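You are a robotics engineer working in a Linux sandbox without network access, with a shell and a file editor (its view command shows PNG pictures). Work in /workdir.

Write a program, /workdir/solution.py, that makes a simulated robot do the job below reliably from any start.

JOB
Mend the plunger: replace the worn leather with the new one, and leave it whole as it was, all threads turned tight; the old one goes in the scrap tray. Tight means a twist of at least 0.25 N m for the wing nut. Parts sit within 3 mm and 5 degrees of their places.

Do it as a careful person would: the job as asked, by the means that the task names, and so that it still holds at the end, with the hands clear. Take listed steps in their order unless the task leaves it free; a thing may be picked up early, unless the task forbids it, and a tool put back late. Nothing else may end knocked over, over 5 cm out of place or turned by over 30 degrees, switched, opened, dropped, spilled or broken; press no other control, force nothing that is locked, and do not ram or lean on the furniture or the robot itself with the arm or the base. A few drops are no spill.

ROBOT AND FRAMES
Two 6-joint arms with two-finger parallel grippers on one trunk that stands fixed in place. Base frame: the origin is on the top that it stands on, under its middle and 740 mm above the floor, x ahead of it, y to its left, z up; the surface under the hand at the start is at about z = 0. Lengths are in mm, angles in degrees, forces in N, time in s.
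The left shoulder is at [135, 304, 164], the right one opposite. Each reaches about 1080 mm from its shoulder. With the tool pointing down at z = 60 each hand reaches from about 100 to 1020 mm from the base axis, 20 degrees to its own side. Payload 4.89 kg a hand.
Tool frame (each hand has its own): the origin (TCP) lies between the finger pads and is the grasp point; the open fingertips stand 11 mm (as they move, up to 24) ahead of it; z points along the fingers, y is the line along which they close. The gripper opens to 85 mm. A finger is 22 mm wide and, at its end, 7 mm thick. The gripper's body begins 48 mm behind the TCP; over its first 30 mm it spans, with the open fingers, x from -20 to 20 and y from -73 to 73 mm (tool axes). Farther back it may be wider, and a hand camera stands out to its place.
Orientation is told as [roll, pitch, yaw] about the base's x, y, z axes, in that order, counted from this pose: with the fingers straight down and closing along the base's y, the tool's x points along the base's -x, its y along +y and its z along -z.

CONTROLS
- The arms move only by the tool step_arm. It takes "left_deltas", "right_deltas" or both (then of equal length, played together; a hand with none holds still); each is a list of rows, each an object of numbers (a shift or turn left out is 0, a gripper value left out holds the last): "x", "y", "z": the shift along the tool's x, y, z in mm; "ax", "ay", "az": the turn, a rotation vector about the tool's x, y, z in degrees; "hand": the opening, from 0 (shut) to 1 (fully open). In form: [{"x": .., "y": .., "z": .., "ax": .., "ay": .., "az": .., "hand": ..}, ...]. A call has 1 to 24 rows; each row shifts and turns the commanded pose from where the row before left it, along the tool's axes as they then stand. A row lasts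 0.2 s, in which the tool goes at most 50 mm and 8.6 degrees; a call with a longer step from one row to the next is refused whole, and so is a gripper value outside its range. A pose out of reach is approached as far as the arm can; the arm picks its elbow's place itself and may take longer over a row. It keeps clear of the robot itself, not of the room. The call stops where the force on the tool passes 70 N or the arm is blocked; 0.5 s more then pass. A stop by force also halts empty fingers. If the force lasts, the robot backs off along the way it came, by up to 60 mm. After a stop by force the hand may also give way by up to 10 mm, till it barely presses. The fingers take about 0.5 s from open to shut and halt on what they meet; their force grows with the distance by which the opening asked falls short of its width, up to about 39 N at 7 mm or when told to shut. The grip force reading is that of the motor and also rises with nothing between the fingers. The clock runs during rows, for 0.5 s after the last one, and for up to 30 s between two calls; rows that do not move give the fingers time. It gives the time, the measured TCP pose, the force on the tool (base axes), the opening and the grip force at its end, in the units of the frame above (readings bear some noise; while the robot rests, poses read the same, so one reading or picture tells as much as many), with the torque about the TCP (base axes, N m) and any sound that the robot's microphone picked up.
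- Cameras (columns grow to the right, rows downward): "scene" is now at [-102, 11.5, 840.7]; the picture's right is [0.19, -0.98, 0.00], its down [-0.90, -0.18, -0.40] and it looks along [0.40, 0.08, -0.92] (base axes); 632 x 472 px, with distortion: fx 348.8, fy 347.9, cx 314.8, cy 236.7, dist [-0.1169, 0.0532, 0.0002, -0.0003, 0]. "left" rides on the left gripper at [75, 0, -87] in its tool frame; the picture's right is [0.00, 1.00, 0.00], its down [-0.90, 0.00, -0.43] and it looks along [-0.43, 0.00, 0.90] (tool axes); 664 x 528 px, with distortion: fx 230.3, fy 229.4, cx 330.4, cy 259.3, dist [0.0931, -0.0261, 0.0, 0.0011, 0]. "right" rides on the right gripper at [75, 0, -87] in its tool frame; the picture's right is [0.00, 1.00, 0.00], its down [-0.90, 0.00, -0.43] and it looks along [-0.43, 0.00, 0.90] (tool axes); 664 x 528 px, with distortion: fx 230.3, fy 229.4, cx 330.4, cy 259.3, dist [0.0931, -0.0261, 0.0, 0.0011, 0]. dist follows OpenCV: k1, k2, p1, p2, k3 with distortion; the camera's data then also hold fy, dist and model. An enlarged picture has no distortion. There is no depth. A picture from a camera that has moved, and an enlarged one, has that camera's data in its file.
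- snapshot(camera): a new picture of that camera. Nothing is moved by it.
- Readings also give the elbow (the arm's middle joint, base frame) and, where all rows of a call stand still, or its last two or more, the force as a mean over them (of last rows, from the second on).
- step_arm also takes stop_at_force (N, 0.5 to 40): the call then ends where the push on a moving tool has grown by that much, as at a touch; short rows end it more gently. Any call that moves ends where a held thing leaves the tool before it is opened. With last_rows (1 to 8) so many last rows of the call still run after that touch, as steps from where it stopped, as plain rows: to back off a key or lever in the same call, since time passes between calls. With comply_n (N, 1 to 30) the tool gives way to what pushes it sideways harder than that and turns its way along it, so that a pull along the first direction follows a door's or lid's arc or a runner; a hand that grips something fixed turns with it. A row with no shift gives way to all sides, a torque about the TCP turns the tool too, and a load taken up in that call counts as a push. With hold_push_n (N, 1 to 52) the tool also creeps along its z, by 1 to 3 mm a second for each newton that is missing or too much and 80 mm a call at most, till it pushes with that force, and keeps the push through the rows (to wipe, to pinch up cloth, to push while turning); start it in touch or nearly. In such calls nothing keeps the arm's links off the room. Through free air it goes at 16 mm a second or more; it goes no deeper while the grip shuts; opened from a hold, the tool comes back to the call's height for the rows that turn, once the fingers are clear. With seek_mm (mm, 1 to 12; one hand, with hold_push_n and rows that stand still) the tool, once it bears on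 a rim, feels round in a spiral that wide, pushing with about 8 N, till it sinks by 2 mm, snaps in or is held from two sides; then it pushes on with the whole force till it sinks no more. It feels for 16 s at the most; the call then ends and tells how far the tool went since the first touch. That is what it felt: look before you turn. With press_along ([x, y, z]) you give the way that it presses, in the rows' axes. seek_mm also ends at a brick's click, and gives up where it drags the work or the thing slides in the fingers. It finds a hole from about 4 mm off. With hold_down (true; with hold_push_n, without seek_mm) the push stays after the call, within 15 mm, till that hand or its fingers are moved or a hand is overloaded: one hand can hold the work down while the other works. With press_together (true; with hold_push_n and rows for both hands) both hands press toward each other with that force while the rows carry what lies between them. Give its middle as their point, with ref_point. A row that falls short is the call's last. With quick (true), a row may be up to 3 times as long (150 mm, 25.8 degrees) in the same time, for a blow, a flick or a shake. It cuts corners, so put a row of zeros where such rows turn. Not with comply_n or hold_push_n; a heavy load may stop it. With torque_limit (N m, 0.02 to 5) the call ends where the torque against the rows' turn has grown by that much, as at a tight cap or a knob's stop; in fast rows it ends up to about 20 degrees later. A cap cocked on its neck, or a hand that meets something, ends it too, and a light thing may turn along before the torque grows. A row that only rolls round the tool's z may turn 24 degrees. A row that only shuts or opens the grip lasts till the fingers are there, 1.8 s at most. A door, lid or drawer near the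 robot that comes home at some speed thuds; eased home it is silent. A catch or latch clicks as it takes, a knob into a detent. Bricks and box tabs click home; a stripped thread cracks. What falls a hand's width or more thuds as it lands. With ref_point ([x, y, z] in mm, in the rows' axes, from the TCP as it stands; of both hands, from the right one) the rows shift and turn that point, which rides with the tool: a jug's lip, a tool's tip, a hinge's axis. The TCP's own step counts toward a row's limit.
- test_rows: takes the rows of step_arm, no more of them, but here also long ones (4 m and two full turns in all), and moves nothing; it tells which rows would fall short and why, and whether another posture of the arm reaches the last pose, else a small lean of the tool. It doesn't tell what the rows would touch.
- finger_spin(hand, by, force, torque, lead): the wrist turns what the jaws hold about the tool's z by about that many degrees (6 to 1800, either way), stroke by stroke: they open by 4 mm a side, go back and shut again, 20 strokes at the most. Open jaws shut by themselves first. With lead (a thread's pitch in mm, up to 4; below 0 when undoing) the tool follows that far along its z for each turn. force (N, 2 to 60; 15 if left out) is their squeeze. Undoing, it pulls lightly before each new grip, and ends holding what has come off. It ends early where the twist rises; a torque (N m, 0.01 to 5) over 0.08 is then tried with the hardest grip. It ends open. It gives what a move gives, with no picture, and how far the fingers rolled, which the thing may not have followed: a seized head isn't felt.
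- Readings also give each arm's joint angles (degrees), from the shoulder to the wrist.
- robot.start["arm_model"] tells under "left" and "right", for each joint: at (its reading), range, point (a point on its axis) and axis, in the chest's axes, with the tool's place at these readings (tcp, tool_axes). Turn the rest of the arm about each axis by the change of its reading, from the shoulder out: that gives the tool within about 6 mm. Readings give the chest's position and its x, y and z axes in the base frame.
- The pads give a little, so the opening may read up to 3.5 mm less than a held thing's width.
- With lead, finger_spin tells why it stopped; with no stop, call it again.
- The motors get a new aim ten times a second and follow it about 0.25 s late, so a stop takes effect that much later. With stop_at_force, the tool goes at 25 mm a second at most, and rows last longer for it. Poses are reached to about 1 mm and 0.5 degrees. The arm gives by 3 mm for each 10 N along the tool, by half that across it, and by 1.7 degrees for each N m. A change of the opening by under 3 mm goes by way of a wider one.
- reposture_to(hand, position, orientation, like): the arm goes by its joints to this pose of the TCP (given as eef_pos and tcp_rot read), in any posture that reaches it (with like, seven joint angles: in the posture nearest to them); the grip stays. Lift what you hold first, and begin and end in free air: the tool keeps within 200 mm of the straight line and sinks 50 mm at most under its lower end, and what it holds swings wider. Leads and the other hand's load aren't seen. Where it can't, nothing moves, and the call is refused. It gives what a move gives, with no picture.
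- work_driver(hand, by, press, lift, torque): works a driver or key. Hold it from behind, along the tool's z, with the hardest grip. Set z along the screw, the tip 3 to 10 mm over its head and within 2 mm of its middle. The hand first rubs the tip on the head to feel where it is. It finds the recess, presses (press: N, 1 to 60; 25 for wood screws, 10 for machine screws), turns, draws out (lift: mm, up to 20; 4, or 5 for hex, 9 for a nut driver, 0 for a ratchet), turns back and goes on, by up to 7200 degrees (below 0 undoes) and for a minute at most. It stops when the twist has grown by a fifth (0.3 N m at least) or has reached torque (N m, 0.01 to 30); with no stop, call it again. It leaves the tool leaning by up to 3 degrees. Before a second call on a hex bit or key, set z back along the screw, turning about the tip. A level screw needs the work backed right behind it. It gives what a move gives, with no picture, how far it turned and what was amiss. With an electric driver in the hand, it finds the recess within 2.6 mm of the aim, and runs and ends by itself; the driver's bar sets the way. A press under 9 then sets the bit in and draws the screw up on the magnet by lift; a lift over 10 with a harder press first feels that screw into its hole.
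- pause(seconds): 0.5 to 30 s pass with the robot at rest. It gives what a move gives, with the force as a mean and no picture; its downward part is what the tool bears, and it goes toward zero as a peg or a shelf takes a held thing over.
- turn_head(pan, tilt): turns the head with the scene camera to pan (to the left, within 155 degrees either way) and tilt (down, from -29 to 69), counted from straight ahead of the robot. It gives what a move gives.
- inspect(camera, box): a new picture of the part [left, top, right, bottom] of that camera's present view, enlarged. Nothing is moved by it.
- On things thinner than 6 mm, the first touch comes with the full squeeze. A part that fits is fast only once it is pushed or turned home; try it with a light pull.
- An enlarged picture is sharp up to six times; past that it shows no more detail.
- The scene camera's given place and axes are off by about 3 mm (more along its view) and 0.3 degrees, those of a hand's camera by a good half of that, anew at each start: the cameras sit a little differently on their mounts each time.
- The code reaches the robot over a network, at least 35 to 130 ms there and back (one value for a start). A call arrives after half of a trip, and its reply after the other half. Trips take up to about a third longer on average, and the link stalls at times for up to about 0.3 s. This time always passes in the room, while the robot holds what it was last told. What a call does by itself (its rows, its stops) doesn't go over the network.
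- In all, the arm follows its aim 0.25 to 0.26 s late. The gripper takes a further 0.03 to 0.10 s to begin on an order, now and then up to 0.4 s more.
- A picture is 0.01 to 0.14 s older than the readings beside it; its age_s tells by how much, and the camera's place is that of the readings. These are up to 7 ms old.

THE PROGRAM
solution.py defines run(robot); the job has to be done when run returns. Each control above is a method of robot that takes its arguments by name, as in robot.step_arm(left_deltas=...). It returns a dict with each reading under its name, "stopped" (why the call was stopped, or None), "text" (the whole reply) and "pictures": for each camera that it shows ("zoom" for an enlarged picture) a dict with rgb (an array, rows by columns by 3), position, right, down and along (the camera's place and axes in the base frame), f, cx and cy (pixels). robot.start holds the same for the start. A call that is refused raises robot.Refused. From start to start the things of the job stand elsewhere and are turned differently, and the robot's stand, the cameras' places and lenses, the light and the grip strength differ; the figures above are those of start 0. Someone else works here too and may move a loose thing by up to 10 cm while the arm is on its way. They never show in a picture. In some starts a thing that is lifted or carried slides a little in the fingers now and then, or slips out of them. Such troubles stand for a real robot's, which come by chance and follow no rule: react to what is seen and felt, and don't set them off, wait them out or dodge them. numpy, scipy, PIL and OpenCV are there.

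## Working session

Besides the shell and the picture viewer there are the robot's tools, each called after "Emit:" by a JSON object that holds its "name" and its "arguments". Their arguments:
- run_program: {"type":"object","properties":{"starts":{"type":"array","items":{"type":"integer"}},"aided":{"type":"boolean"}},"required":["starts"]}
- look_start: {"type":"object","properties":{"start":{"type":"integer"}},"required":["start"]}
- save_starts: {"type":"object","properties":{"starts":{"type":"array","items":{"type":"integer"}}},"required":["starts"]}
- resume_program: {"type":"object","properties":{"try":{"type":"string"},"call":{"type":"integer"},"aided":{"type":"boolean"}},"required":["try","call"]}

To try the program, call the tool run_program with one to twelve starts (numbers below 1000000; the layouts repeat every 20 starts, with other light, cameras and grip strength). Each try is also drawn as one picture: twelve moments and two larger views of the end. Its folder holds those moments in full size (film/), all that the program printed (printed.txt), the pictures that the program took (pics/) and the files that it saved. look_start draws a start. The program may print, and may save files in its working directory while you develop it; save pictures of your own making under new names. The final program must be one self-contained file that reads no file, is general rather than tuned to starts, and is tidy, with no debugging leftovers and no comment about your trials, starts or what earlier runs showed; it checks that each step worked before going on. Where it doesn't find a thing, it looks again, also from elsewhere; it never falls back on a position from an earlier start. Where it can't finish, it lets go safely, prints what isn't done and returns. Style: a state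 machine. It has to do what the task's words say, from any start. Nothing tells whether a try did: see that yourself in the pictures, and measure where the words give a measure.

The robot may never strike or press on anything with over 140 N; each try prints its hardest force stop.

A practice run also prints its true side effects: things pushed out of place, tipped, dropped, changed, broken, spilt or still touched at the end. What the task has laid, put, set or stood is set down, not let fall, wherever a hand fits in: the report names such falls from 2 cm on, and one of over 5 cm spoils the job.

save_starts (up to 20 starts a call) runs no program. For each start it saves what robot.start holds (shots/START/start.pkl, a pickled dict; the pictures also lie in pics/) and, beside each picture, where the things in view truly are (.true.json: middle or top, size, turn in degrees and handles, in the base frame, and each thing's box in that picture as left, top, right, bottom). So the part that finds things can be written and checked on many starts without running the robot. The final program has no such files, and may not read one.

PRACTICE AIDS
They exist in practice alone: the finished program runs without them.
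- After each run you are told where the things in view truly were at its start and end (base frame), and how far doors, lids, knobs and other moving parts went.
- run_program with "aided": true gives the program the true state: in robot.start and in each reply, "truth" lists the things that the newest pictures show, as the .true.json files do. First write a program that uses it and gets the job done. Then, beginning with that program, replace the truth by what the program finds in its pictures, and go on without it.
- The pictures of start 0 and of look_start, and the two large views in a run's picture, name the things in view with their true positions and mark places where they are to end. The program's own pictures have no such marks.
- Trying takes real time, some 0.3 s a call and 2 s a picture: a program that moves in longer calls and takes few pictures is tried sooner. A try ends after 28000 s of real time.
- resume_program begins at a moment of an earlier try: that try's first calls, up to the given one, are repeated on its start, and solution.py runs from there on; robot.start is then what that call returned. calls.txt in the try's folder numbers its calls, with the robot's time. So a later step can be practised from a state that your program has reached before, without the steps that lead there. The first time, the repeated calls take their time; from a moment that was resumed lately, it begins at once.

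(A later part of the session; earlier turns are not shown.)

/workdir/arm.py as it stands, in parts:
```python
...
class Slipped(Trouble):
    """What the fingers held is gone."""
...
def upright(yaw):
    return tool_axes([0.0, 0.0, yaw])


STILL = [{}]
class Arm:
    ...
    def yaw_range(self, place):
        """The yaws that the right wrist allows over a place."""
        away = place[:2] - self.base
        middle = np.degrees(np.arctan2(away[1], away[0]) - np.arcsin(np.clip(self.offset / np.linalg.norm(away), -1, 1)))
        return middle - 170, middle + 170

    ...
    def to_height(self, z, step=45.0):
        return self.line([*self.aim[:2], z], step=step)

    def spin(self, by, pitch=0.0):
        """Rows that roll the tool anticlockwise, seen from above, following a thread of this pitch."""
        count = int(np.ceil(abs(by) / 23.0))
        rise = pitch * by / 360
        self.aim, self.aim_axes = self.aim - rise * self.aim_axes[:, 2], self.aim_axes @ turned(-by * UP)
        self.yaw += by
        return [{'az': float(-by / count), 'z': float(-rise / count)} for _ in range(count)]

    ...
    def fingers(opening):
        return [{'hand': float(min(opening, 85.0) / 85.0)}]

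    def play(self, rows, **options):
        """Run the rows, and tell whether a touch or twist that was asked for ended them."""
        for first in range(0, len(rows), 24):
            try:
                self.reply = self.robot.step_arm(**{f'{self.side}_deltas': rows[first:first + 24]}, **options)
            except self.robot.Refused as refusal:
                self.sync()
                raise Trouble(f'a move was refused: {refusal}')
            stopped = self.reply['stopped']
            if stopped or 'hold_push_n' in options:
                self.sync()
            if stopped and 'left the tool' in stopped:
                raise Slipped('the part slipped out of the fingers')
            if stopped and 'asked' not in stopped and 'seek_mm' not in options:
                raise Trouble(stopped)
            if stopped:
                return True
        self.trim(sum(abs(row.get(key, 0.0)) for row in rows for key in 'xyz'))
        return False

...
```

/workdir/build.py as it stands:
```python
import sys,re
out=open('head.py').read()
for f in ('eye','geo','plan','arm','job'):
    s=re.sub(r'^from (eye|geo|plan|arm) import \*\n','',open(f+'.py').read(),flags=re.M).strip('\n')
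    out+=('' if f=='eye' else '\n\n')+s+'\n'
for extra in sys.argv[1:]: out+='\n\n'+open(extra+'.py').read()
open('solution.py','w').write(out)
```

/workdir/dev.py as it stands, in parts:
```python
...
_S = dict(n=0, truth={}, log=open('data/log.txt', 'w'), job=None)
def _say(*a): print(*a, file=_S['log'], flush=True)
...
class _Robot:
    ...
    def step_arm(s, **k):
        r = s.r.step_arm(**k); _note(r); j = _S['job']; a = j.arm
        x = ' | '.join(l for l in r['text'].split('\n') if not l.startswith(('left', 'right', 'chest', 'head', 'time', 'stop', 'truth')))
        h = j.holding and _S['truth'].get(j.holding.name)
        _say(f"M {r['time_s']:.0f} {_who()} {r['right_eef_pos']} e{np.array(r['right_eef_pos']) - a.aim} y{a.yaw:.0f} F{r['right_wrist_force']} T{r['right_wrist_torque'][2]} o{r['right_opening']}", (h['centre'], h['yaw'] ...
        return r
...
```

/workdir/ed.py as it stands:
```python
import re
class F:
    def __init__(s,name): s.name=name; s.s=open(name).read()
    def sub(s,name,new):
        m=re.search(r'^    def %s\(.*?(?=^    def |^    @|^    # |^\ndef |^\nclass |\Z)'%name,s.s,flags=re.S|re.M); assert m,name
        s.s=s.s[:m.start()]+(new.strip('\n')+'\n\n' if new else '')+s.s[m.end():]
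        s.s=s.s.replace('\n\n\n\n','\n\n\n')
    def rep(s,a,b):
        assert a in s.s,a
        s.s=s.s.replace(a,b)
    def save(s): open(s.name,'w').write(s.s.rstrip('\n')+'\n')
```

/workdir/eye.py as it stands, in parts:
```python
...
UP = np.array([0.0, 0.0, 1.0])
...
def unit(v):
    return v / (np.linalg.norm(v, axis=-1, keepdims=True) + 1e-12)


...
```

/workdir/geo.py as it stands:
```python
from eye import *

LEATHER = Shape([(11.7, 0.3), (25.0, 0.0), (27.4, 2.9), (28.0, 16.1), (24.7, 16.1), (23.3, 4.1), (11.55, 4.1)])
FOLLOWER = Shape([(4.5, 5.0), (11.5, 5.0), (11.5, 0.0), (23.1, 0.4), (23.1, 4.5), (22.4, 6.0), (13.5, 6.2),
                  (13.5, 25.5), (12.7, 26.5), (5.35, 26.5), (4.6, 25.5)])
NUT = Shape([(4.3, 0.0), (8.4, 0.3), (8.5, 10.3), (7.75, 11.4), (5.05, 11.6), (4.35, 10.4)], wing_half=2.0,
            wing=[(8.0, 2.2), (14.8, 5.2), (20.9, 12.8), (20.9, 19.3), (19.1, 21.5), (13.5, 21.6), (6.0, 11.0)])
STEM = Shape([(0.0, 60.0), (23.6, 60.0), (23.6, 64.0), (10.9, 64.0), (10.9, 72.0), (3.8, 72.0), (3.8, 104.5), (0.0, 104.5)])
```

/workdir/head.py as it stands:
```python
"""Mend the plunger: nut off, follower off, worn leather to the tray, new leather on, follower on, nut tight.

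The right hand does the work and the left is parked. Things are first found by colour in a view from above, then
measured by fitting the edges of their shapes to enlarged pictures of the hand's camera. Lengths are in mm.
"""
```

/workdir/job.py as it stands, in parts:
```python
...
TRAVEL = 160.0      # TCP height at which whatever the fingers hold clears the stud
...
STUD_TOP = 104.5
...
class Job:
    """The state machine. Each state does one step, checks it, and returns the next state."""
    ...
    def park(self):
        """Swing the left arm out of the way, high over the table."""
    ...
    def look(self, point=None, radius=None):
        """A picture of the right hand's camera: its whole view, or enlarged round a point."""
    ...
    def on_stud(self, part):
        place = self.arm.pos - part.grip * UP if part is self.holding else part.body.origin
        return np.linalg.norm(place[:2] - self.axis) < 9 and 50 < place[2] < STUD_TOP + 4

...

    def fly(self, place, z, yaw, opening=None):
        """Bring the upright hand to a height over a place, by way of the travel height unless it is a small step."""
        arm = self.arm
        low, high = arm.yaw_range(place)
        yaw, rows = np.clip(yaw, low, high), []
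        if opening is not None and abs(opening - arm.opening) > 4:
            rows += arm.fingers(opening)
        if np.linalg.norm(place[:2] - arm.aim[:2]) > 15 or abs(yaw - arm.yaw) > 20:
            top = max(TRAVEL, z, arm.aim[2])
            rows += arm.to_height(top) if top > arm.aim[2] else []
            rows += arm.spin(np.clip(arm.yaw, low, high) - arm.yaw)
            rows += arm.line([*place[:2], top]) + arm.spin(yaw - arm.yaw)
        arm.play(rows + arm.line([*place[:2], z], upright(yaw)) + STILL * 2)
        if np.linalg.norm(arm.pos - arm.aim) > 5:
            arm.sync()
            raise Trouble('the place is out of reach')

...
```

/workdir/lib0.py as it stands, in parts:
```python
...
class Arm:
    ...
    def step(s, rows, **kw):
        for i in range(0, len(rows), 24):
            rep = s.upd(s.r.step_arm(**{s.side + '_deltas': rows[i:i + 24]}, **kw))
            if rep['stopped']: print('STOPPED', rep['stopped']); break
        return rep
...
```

```bash
cd /workdir
for r in 6 9; do echo == $r; grep "fit_leather\|recover" runs/017_start$r/data/log.txt | sed 's/ F\[.*\] T/ T/' | cut -c1-190 | head -14; done; echo == 7; grep "review" runs/017_start7/data/log.txt | grep "^M" | cut -c1-200;  for r in 6 8; do echo == slip $r; grep -B2 -A12 "o0\.\|o-0\." runs/017_start$r/data/log.txt | sed 's/ F\[.*\] T/ T/' | cut -c1-210 | head -16; done
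```

```text
== 6
M 169 recover [300.1, 229.9, 160.0] e[ 0.1 -0.  -0. ] y90 T0.04 o0.1 ([299.0, 241.0, 13.0], -111.0, 0) stopped in row 1 (right hand): the held thing left the tool; the comma 
M 171 let_go<recover [300.3, 230.1, 201.4] e[0.2 0.2 1.4] y90 T0.02 o44.5   
M 172 recover [300.3, 230.1, 201.1] e[0.2 0.2 0.9] y90 T0.02 o44.5   
M 173 recover [300.3, 230.1, 201.1] e[0.2 0.2 0.9] y90 T-0.02 o44.5   
M 227 fly<close_in<find<take<slide_on<fit_leather [241.1, 349.0, 60.6] e[-0.1  0.4 -1.4] y123 T0.01 o74.2   
  S pic19 measure<close_in<find<take<slide_on<fit_leather [239.9 357.4  -0.1] y-0 t0.4 q0.07
M 230 fly<hunt<find<take<slide_on<fit_leather [237.8, 352.2, 295.9] e[ -3.4  82.2 -24.1] y0 T0.0 o85.2   
M 231 recover [237.9, 352.4, 295.5] e[ 0.1  0.2 -0.4] y123 T0.02 o85.2   
M 232 recover [237.9, 352.4, 295.5] e[ 0.1  0.2 -0.4] y123 T0.0 o85.2   
M 233 fly<hunt<find<take<slide_on<fit_leather [237.9, 352.4, 295.5] e[ -3.3  82.4 -24.5] y0 T0.01 o85.2   
M 234 recover [237.9, 352.4, 295.5] e[0. 0. 0.] y123 T-0.02 o85.2   
M 235 recover [237.9, 352.4, 295.5] e[0. 0. 0.] y123 T-0.01 o85.2   
M 236 fly<hunt<find<take<slide_on<fit_leather [237.9, 352.4, 295.5] e[ -3.3  82.4 -24.5] y0 T-0.03 o85.2   
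M 237 recover [237.9, 352.4, 295.5] e[0. 0. 0.] y123 T0.0 o85.2   
== 9
M 207 fly<close_in<find<take<slide_on<fit_leather [386.5, 356.4, 63.0] e[-1.9  1.1  1. ] y115 T0.06 o73.8   
  S pic16 measure<close_in<find<take<slide_on<fit_leather [380.9 355.1   0.2] y1 t0.4 q0.02
M 210 fly<hunt<find<take<slide_on<fit_leather [386.7, 355.5, 288.3] e[ -1.7  85.5 -31.7] y0 T0.02 o85.5   
M 212 recover [386.8, 355.7, 288.4] e[0.1 0.2 0.1] y115 T-0.02 o85.5   
M 212 recover [386.8, 355.7, 288.4] e[0.1 0.2 0.1] y115 T0.01 o85.5   
M 213 fly<hunt<find<take<slide_on<fit_leather [385.7, 354.7, 292.4] e[ -2.7  84.7 -27.6] y0 T-0.01 o85.5   
M 215 recover [385.7, 354.6, 292.3] e[ 0.  -0.1 -0.1] y115 T-0.02 o85.5   
M 216 recover [385.7, 354.6, 292.3] e[ 0.  -0.1 -0.1] y115 T-0.01 o85.5   
M 216 fly<hunt<find<take<slide_on<fit_leather [384.8, 353.4, 300.1] e[ -3.6  83.4 -19.9] y0 T0.02 o85.5   
M 218 recover [384.8, 353.4, 300.2] e[0.  0.  0.1] y115 T0.03 o85.5   
M 219 recover [384.8, 353.4, 300.2] e[0.  0.  0.1] y115 T0.0 o85.5   
M 220 fly<hunt<find<take<slide_on<fit_leather [384.8, 351.3, 305.2] e[ -3.6  81.3 -14.8] y0 T0.0 o85.5   
M 221 recover [384.7, 351.7, 305.5] e[-0.1  0.4  0.3] y115 T0.0 o85.5   
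M 222 recover [384.7, 351.7, 305.5] e[-0.1  0.4  0.3] y115 T-0.04 o85.5   
== 7
M 393 fly<review [302.2, -0.3, 149.5] e[ 2.2 -0.3 -0.5] y0 F[-0.7, -1.1, -0.1] T-0.01 o34.3   
M 398 fly<review [371.7, -149.5, 282.3] e[-0.8  5.5  2.3] y0 F[-0.9, -0.5, 0.1] T-0.03 o34.3   
M 403 fly<review [302.6, -4.0, 150.6] e[ 2.6 -4.   0.6] y0 F[0.1, 0.4, -1.0] T0.04 o34.3   
M 409 fly<review [370.5, -159.6, 278.0] e[-2.  -4.6 -2. ] y0 F[0.4, 0.1, -0.2] T0.0 o34.3   
M 412 review [372.2, -159.4, 298.0] e[ 0.  -3.7 -2. ] y0 F[-0.2, 0.2, 0.4] T0.0 o34.3   
== slip 6
M 164 close_on<grip<take<lay_aside<lay_follower [300.4, 100.0, 105.5] e[ 0.4 -0.  -0.6] y90 T0.0 o27.0   
M 166 carry<lay_aside<lay_follower [299.4, 99.6, 147.0] e[-0.6 -0.4 -0.3] y90 T0.02 o27.0 ([299.0, 100.0, 123.0], -90.0, 0)  
M 168 fly<carry<lay_aside<lay_follower [300.0, 230.0, 160.1] e[-0.1  0.1  0.1] y90 T0.04 o0.1 ([299.0, 241.0, 13.0], -111.0, 0)  heard: thud
M 169 recover [300.1, 229.9, 160.0] e[ 0.1 -0.  -0. ] y90 T0.04 o0.1 ([299.0, 241.0, 13.0], -111.0, 0) stopped in row 1 (right hand): the held thing left the tool; the comma 
M 171 let_go<recover [300.3, 230.1, 201.4] e[0.2 0.2 1.4] y90 T0.02 o44.5   
M 172 recover [300.3, 230.1, 201.1] e[0.2 0.2 0.9] y90 T0.02 o44.5   
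M 173 recover [300.3, 230.1, 201.1] e[0.2 0.2 0.9] y90 T-0.02 o44.5   
M 176 fly<hunt<find<take<lay_aside<lay_follower [300.2, 230.2, 319.8] e[ 0.1  0.3 -0.2] y0 T-0.03 o85.1   
  S pic11 pick_out<hunt<find<take<lay_aside<lay_follower [299.3 241.3   0. ] y0 t0.0 q0.83
  V pick_out follower [299.3 241.3  13.2] y0 t0.0 true ([299.0, 241.0, 13.0], -111.0, 0)
M 181 fly<close_in<find<take<lay_aside<lay_follower [298.3, 239.0, 79.9] e[-1.  -2.3  2.1] y90 T0.04 o45.4   
  S pic12 measure<close_in<find<take<lay_aside<lay_follower [299.  241.1  -0.2] y0 t0.2 q0.86
  V measure follower [299.  241.1  13.2] y0 t0.0 true ([299.0, 241.0, 13.0], -111.0, 0)
M 183 fly<close_in<find<take<lay_aside<lay_follower [298.2, 240.2, 79.1] e[-0.8 -0.9  1.3] y90 T-0.02 o45.4   
  S pic13 measure<close_in<find<take<lay_aside<lay_follower [299.1 241.3  -0.1] y0 t0.2 q0.85
  V measure follower [299.2 241.3  13.2] y0 t0.0 true ([299.0, 241.0, 13.0], -111.0, 0)
== slip 8
M 162 settle<grip<take<lay_aside<lay_follower [299.8, 0.2, 106.8] e[-0.1  0.2  0.5] y90 T-0.06 o45.0   
M 163 close_on<grip<take<lay_aside<lay_follower [299.8, 0.3, 106.9] e[-0.1  0.3  0.6] y90 T-0.04 o26.9   
M 166 carry<lay_aside<lay_follower [300.2, 0.4, 145.3] e[ 0.3  0.4 -2. ] y90 T-0.01 o0.0 ([300.0, 0.0, 81.0], -90.0, 0) stopped in row 1 (right hand): the held thing left the tool; the comma 
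M 167 recover [300.2, 0.4, 145.3] e[0. 0. 0.] y90 T0.04 o0.0 ([300.0, 0.0, 81.0], -90.0, 0)  
M 169 let_go<recover [300.4, 1.2, 185.6] e[0.2 0.8 0.3] y90 T-0.01 o44.9   
M 171 recover [300.4, 1.2, 185.4] e[0.2 0.7 0.1] y90 T-0.04 o44.9   
M 171 recover [300.4, 1.2, 185.4] e[0.2 0.7 0.1] y90 T0.03 o44.9   
M 173 fly<close_in<find<take<lay_aside<lay_follower [300.1, -0.1, 150.2] e[ 0.2 -0.1  0.4] y90 T-0.03 o44.9   
  S pic11 measure<close_in<find<take<lay_aside<lay_follower [299.9  -0.3  68.6] y-0 t0.1 q0.87
  V measure follower [299.9  -0.3  81.8] y-0 t0.1 true ([300.0, 0.0, 81.0], -90.0, 0)
M 177 settle<grip<take<lay_aside<lay_follower [299.5, -0.1, 106.7] e[-0.4  0.2  0.3] y90 T0.0 o44.9   
M 178 close_on<grip<take<lay_aside<lay_follower [299.5, -0.2, 106.8] e[-0.3  0.   0.4] y90 T-0.03 o26.9   
M 180 carry<lay_aside<lay_follower [299.4, -0.6, 147.7] e[-0.4 -0.4  0.4] y90 T-0.01 o26.9 ([299.0, -1.0, 122.0], -90.0, 0)  
M 182 fly<carry<lay_aside<lay_follower [299.1, 128.3, 160.0] e[-0.8 -1.7  0. ] y90 T-0.01 o26.9 ([299.0, 128.0, 135.0], -90.0, 0)  
M 184 set_down<lay_aside<lay_follower [300.2, 129.0, 66.3] e[ 0.4 -0.7  0.5] y90 T-0.01 o26.9 ([300.0, 129.0, 41.0], -90.0, 0)  
M 186 set_down<lay_aside<lay_follower [300.0, 130.1, 38.8] e[0.1 0.5 9. ] y90 T0.03 o26.9 ([300.0, 130.0, 13.0], -90.0, 0) stopped in row 10 (right hand): the force on the tool changed by as mu 
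```

```bash
cd /workdir; cat > x1.py <<'E'
def run(robot):
    j=Job(robot); j.park(); a=j.arm; f=open('log.txt','w')
    print(robot.start['arm_model']['right'],file=f)
    a.play(a.line([330,100,160],upright(90)))
    shown=set()
    for z in (20,160,300):
        print('z',z,file=f)
        for x in (100,180,260,340,420,500,600):
            line=''
            for y in range(200,601,50):
                d=(np.array([x,y,z])-a.aim)@a.aim_axes
                r=robot.test_rows(right_deltas=[dict(x=d[0],y=d[1],z=d[2])])
                t=r['text']; key=''.join(c for c in t if not c.isdigit())[:90]
                if key not in shown: shown.add(key); print((x,y,z),t[:400],{k:v for k,v in r.items() if k not in('text','pictures')} if len(shown)<3 else '',file=f)
                line+=' %d'%len([1 for k in shown]) if 0 else ' '+str(sorted(shown,key=lambda k:k).index(key) if 0 else hash(key)%97).rjust(2)
            print(x,line,file=f)
    print({hash(k)%97:k for k in shown},file=f)
    f.close()
E
python build.py x1
```

```text
(no output)
```

Emit:
{"name": "run_program", "arguments": {"starts": [6], "aided": true}}

```text
start 6: the program ran to its end; ended at 19 s after 192 calls; force stops 0; side effects: none; picture: runs/018_start6/film.png
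truly, at the start (base frame, mm): new leather middle [243.0, 346.0, 8.0], turned -78.0 degrees; follower middle [300.0, 100.0, 81.0], turned -90.0 degrees; wing nut middle [300.0, 100.0, 105.0], turned -90.0 degrees; worn leather middle [300.0, 100.0, 72.0], turned -90.0 degrees; scrap tray top [291.0, -105.0, 4.0], turned -115.0 degrees; leaflet middle [515.0, 122.0, 133.0], turned -90.0 degrees; pump barrel middle [662.0, 530.0, 140.0], turned -55.0 degrees; scrap tray middle [291.0, -105.0, 11.0], turned -115.0 degrees
truly, at the end (base frame, mm): new leather middle [243.0, 346.0, 8.0], turned -78.0 degrees; follower middle [300.0, 100.0, 81.0], turned -90.0 degrees; wing nut middle [300.0, 100.0, 105.0], turned -90.0 degrees; worn leather middle [300.0, 100.0, 72.0], turned -90.0 degrees; scrap tray top [291.0, -105.0, 4.0], turned -115.0 degrees; leaflet middle [515.0, 122.0, 133.0], turned -90.0 degrees; scrap tray middle [291.0, -105.0, 11.0], turned -115.0 degrees
```

```bash
cd /workdir; cut -c1-700 runs/018_start6/log.txt
```

```text
{'at': [34.6, 14.57, 0.0, 67.49, 82.05, 89.99, 34.59], 'range': [[-170.0, 170.0], [-95.0, 112.0], [0.0, 0.0], [2.0, 164.0], [-66.0, 273.0], [-170.0, 170.0], [-175.0, 175.0]], 'point': [[60.0, -420.0, 0.0], [-18.4, -306.4, 0.0], [-18.4, -306.4, 0.0], [144.0, -353.5, 411.4], [463.6, -133.1, 465.5], [391.5, -28.6, 465.5], [473.8, 28.2, 365.5]], 'axis': [[0.0, 0.0, 1.0], [-0.5678, 0.8232, 0.0], [0.0, 0.0, 0.0], [-0.5678, 0.8232, 0.0], [0.5678, -0.8232, 0.0], [-0.8232, -0.5678, 0.0001], [-0.0002, 0.0001, -1.0]], 'slides': [False, False, False, False, False, False, False], 'tcp': [473.8, 28.2, 223.5], 'tool_axes': [[-1.0, -0.0001, 0.0002], [-0.0001, 1.0, 0.0001], [-0.0002, 0.0001, -1.0]]}
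z 20
(100, 200, 20) every row is in reach {'stopped': None, 'every row is in reach': '', 'truth': [{'name': 'new leather', 'centre': [243.0, 346.0, 8.0], 'size': [56.0, 56.0, 16.0], 'yaw': -78.0, 'tilt': 0, 'foot_top_z': [0.0, 16.0]}, {'name': 'follower', 'centre': [300.0, 100.0, 81.0], 'size': [46.0, 46.0, 27.0], 'yaw': -90.0, 'tilt': 0, 'foot_top_z': [68.0, 94.0]}, {'name': 'wing nut', 'centre': [300.0, 100.0, 105.0], 'size': [42.0, 17.0, 22.0], 'yaw': -90.0, 'tilt': 0, 'foot_top_z': [94.0, 116.0]}, {'name': 'worn leather', 'centre': [300.0, 100.0, 72.0], 'size': [56.0, 56.0, 16.0], 'yaw': -90.0, 'tilt': 0, 'foot_top_z': [64.0, 80.0]}, {'name': 'scrap tray', 'top': [291.0, -105.0, 4.0], 'size':
(100, 300, 20) right hand would fall short: row 1 (row 1: the arm would meet the other arm; short by 10.0 mm and 0.0 degrees; no clear posture reaches the last pose from here; it does with the tool turned by [0.0, 15.0, 0.0] degrees about the base axes) {'stopped': None, 'right hand would fall short': 'row 1 (row 1: the arm would meet the other arm; short by 10.0 mm and 0.0 degrees; no clear posture reaches the last pose from here; it does with the tool turned by [0.0, 15.0, 0.0] degrees about the base axes)', 'truth': [{'name': 'new leather', 'centre': [243.0, 346.0, 8.0], 'size': [56.0, 56.0, 16.0], 'yaw': -78.0, 'tilt': 0, 'foot_top_z': [0.0, 16.0]}, {'name': 'follower', 'centre': [300.0,
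(100, 400, 20) right hand would fall short: row 1 (row 1: the arm would meet the robot's body; short by 111.0 mm and 0.0 degrees; no clear posture reaches the last pose from here) 
100  40 40 22 22 51 51 51 51 22
180  40 40 40 51 51 51 51 51 22
(260, 500, 20) right hand would fall short: row 1 (row 1: joint 3 at its end (1 is at the shoulder); short by 23.0 mm and 0.0 degrees; no clear posture reaches the last pose from here; it does with the tool turned by [30.0, 0.0, 0.0] degrees about the base axes) 
260  40 40 40 40 40 40 30 30 30
340  40 40 40 40 40 40 30 30 30
420  40 40 40 40 40 30 30 30 30
500  40 40 40 40 30 30 30 30 30
600  40 40 40 30 30 30 30 30 30
z 160
100  40 40 40 22 22 22 22 22 22
180  40 40 40 40 22 22 22 22 22
260  40 40 40 40 40 40 30 30 30
340  40 40 40 40 40 30 30 30 30
420  40 40 40 40 40 30 30 30 30
500  40 40 40 40 30 30 30 30 30
600  40 40 30 30 30 30 30 30 30
z 300
100  40 40 40 22 22 22 22 22 22
180  40 40 40 22 22 22 22 22 22
260  40 40 40 40 30 30 30 30 30
340  40 40 40 40 30 30 30 30 30
420  40 40 40 30 30 30 30 30 30
500  40 40 40 30 30 30 30 30 30
600  40 30 30 30 30 30 30 30 30
{22: 'right hand would fall short: row  (row : the arm would meet the other arm; short by . mm a', 30: 'right hand would fall short: row  (row : joint  at its end ( is at the shoulder); short by', 40: 'every row is in reach', 51: "right hand would fall short: row  (row : the arm would meet the robot's body; short by . m"}
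```

```bash
cd /workdir
python - <<'E'
from ed import F
a=F('arm.py')
a.rep("""            stopped = self.reply['stopped']
""","""            stopped = self.reply['stopped'] or ('the place is out of reach' if 'short' in self.reply['text'] else None)
""")
a.save()
j=F('job.py')
j.sub('fly','''
    def fly(self, place, z, yaw, opening=None):
        """Bring the upright hand to a height over a place, by way of the travel height unless it is a small step."""
        arm = self.arm
        low, high = arm.yaw_range(place)
        yaw, rows = np.clip(yaw, low, high), []
        if opening is not None and abs(opening - arm.opening) > 4:
            rows += arm.fingers(opening)
        if np.linalg.norm(place[:2] - arm.aim[:2]) > 15 or abs(yaw - arm.yaw) > 20:
            rows += arm.to_height(TRAVEL) if arm.aim[2] < TRAVEL else []
            rows += arm.spin(np.clip(arm.yaw, low, high) - arm.yaw)
            rows += arm.line([*place[:2], max(TRAVEL, z)]) + arm.spin(yaw - arm.yaw)
        arm.play(rows + arm.line([*place[:2], z], upright(yaw)) + STILL * 2)
''')
j.save()
d=F('dev.py')
d.rep("if not l.startswith(('left', 'right', 'chest', 'head', 'time', 'stop', 'truth')))","if 'short' in l or not l.startswith(('left', 'right', 'chest', 'head', 'time', 'stop', 'truth')))")
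d.save()
E
cat > drop.py <<'E'
_rng = np.random.default_rng()
_D = dict(n={})
def _wrap_carry(f):
    def _g(s, place, yaw):
        a, part = s.arm, s.holding; k = (part.name, s.axis is place); n = _D['n'].get(k, 0)
        if n < 3 and _rng.random() < 0.85:
            _D['n'][k] = n + 1
            if s.on_stud(part): a.play(a.to_height(STUD_TOP + part.grip + 5), stop_at_force=15)
            rows = a.to_height(TRAVEL); p0 = a.aim.copy(); p1 = np.r_[place[:2], TRAVEL]; u = _rng.random()
            L = np.linalg.norm(p1 - p0); p = p0 + u * (p1 - p0)
            rows += a.line(p); more = a.line(p + unit(p1 - p0) * min(50, (1 - u) * L + 1), step=25); more[0]['hand'] = (part.width + 8) / 85
            try: a.play(rows + more + STILL + a.fingers(0))
            except Slipped: pass
            s.look(); t = _S['truth'][part.name]
            _say('DROP', part.name, 'at', round(np.linalg.norm(p[:2] - s.axis)), 'from axis ->', round(np.linalg.norm(t['centre'][:2] - s.axis)), t['centre'], t['yaw'], t['tilt'])
            raise Slipped('test drop')
        return f(s, place, yaw)
    return _g
Job.carry = _wrap_carry(Job.carry)
_print = print
def print(*a): _say('P', *a)
_give = Job.give_up
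def _give_up(s, state): _print('GAVE UP', state.__name__)
Job.give_up = _give_up
_hunt = Job.hunt
def _hunt2(s, part):
    t = _S['truth'][part.name]
    if t['tilt'] > 20:
        for yaw in (0, 120):
            s.fly(np.array(t['centre']), 170.0, yaw, 50); s.look(np.array(t['centre']), 50)
        s.fly(np.array(t['centre']), 320.0, 0, 85); s.look(np.array(t['centre']) + [20, -30, 0], 98)
        raise SystemExit
    yield from _hunt(s, part)
Job.hunt = _hunt2
_run = run
def run(robot):
    try: _run(robot)
    except SystemExit: _print('tipped')
E
python build.py dev drop
```

```text
(no output)
```

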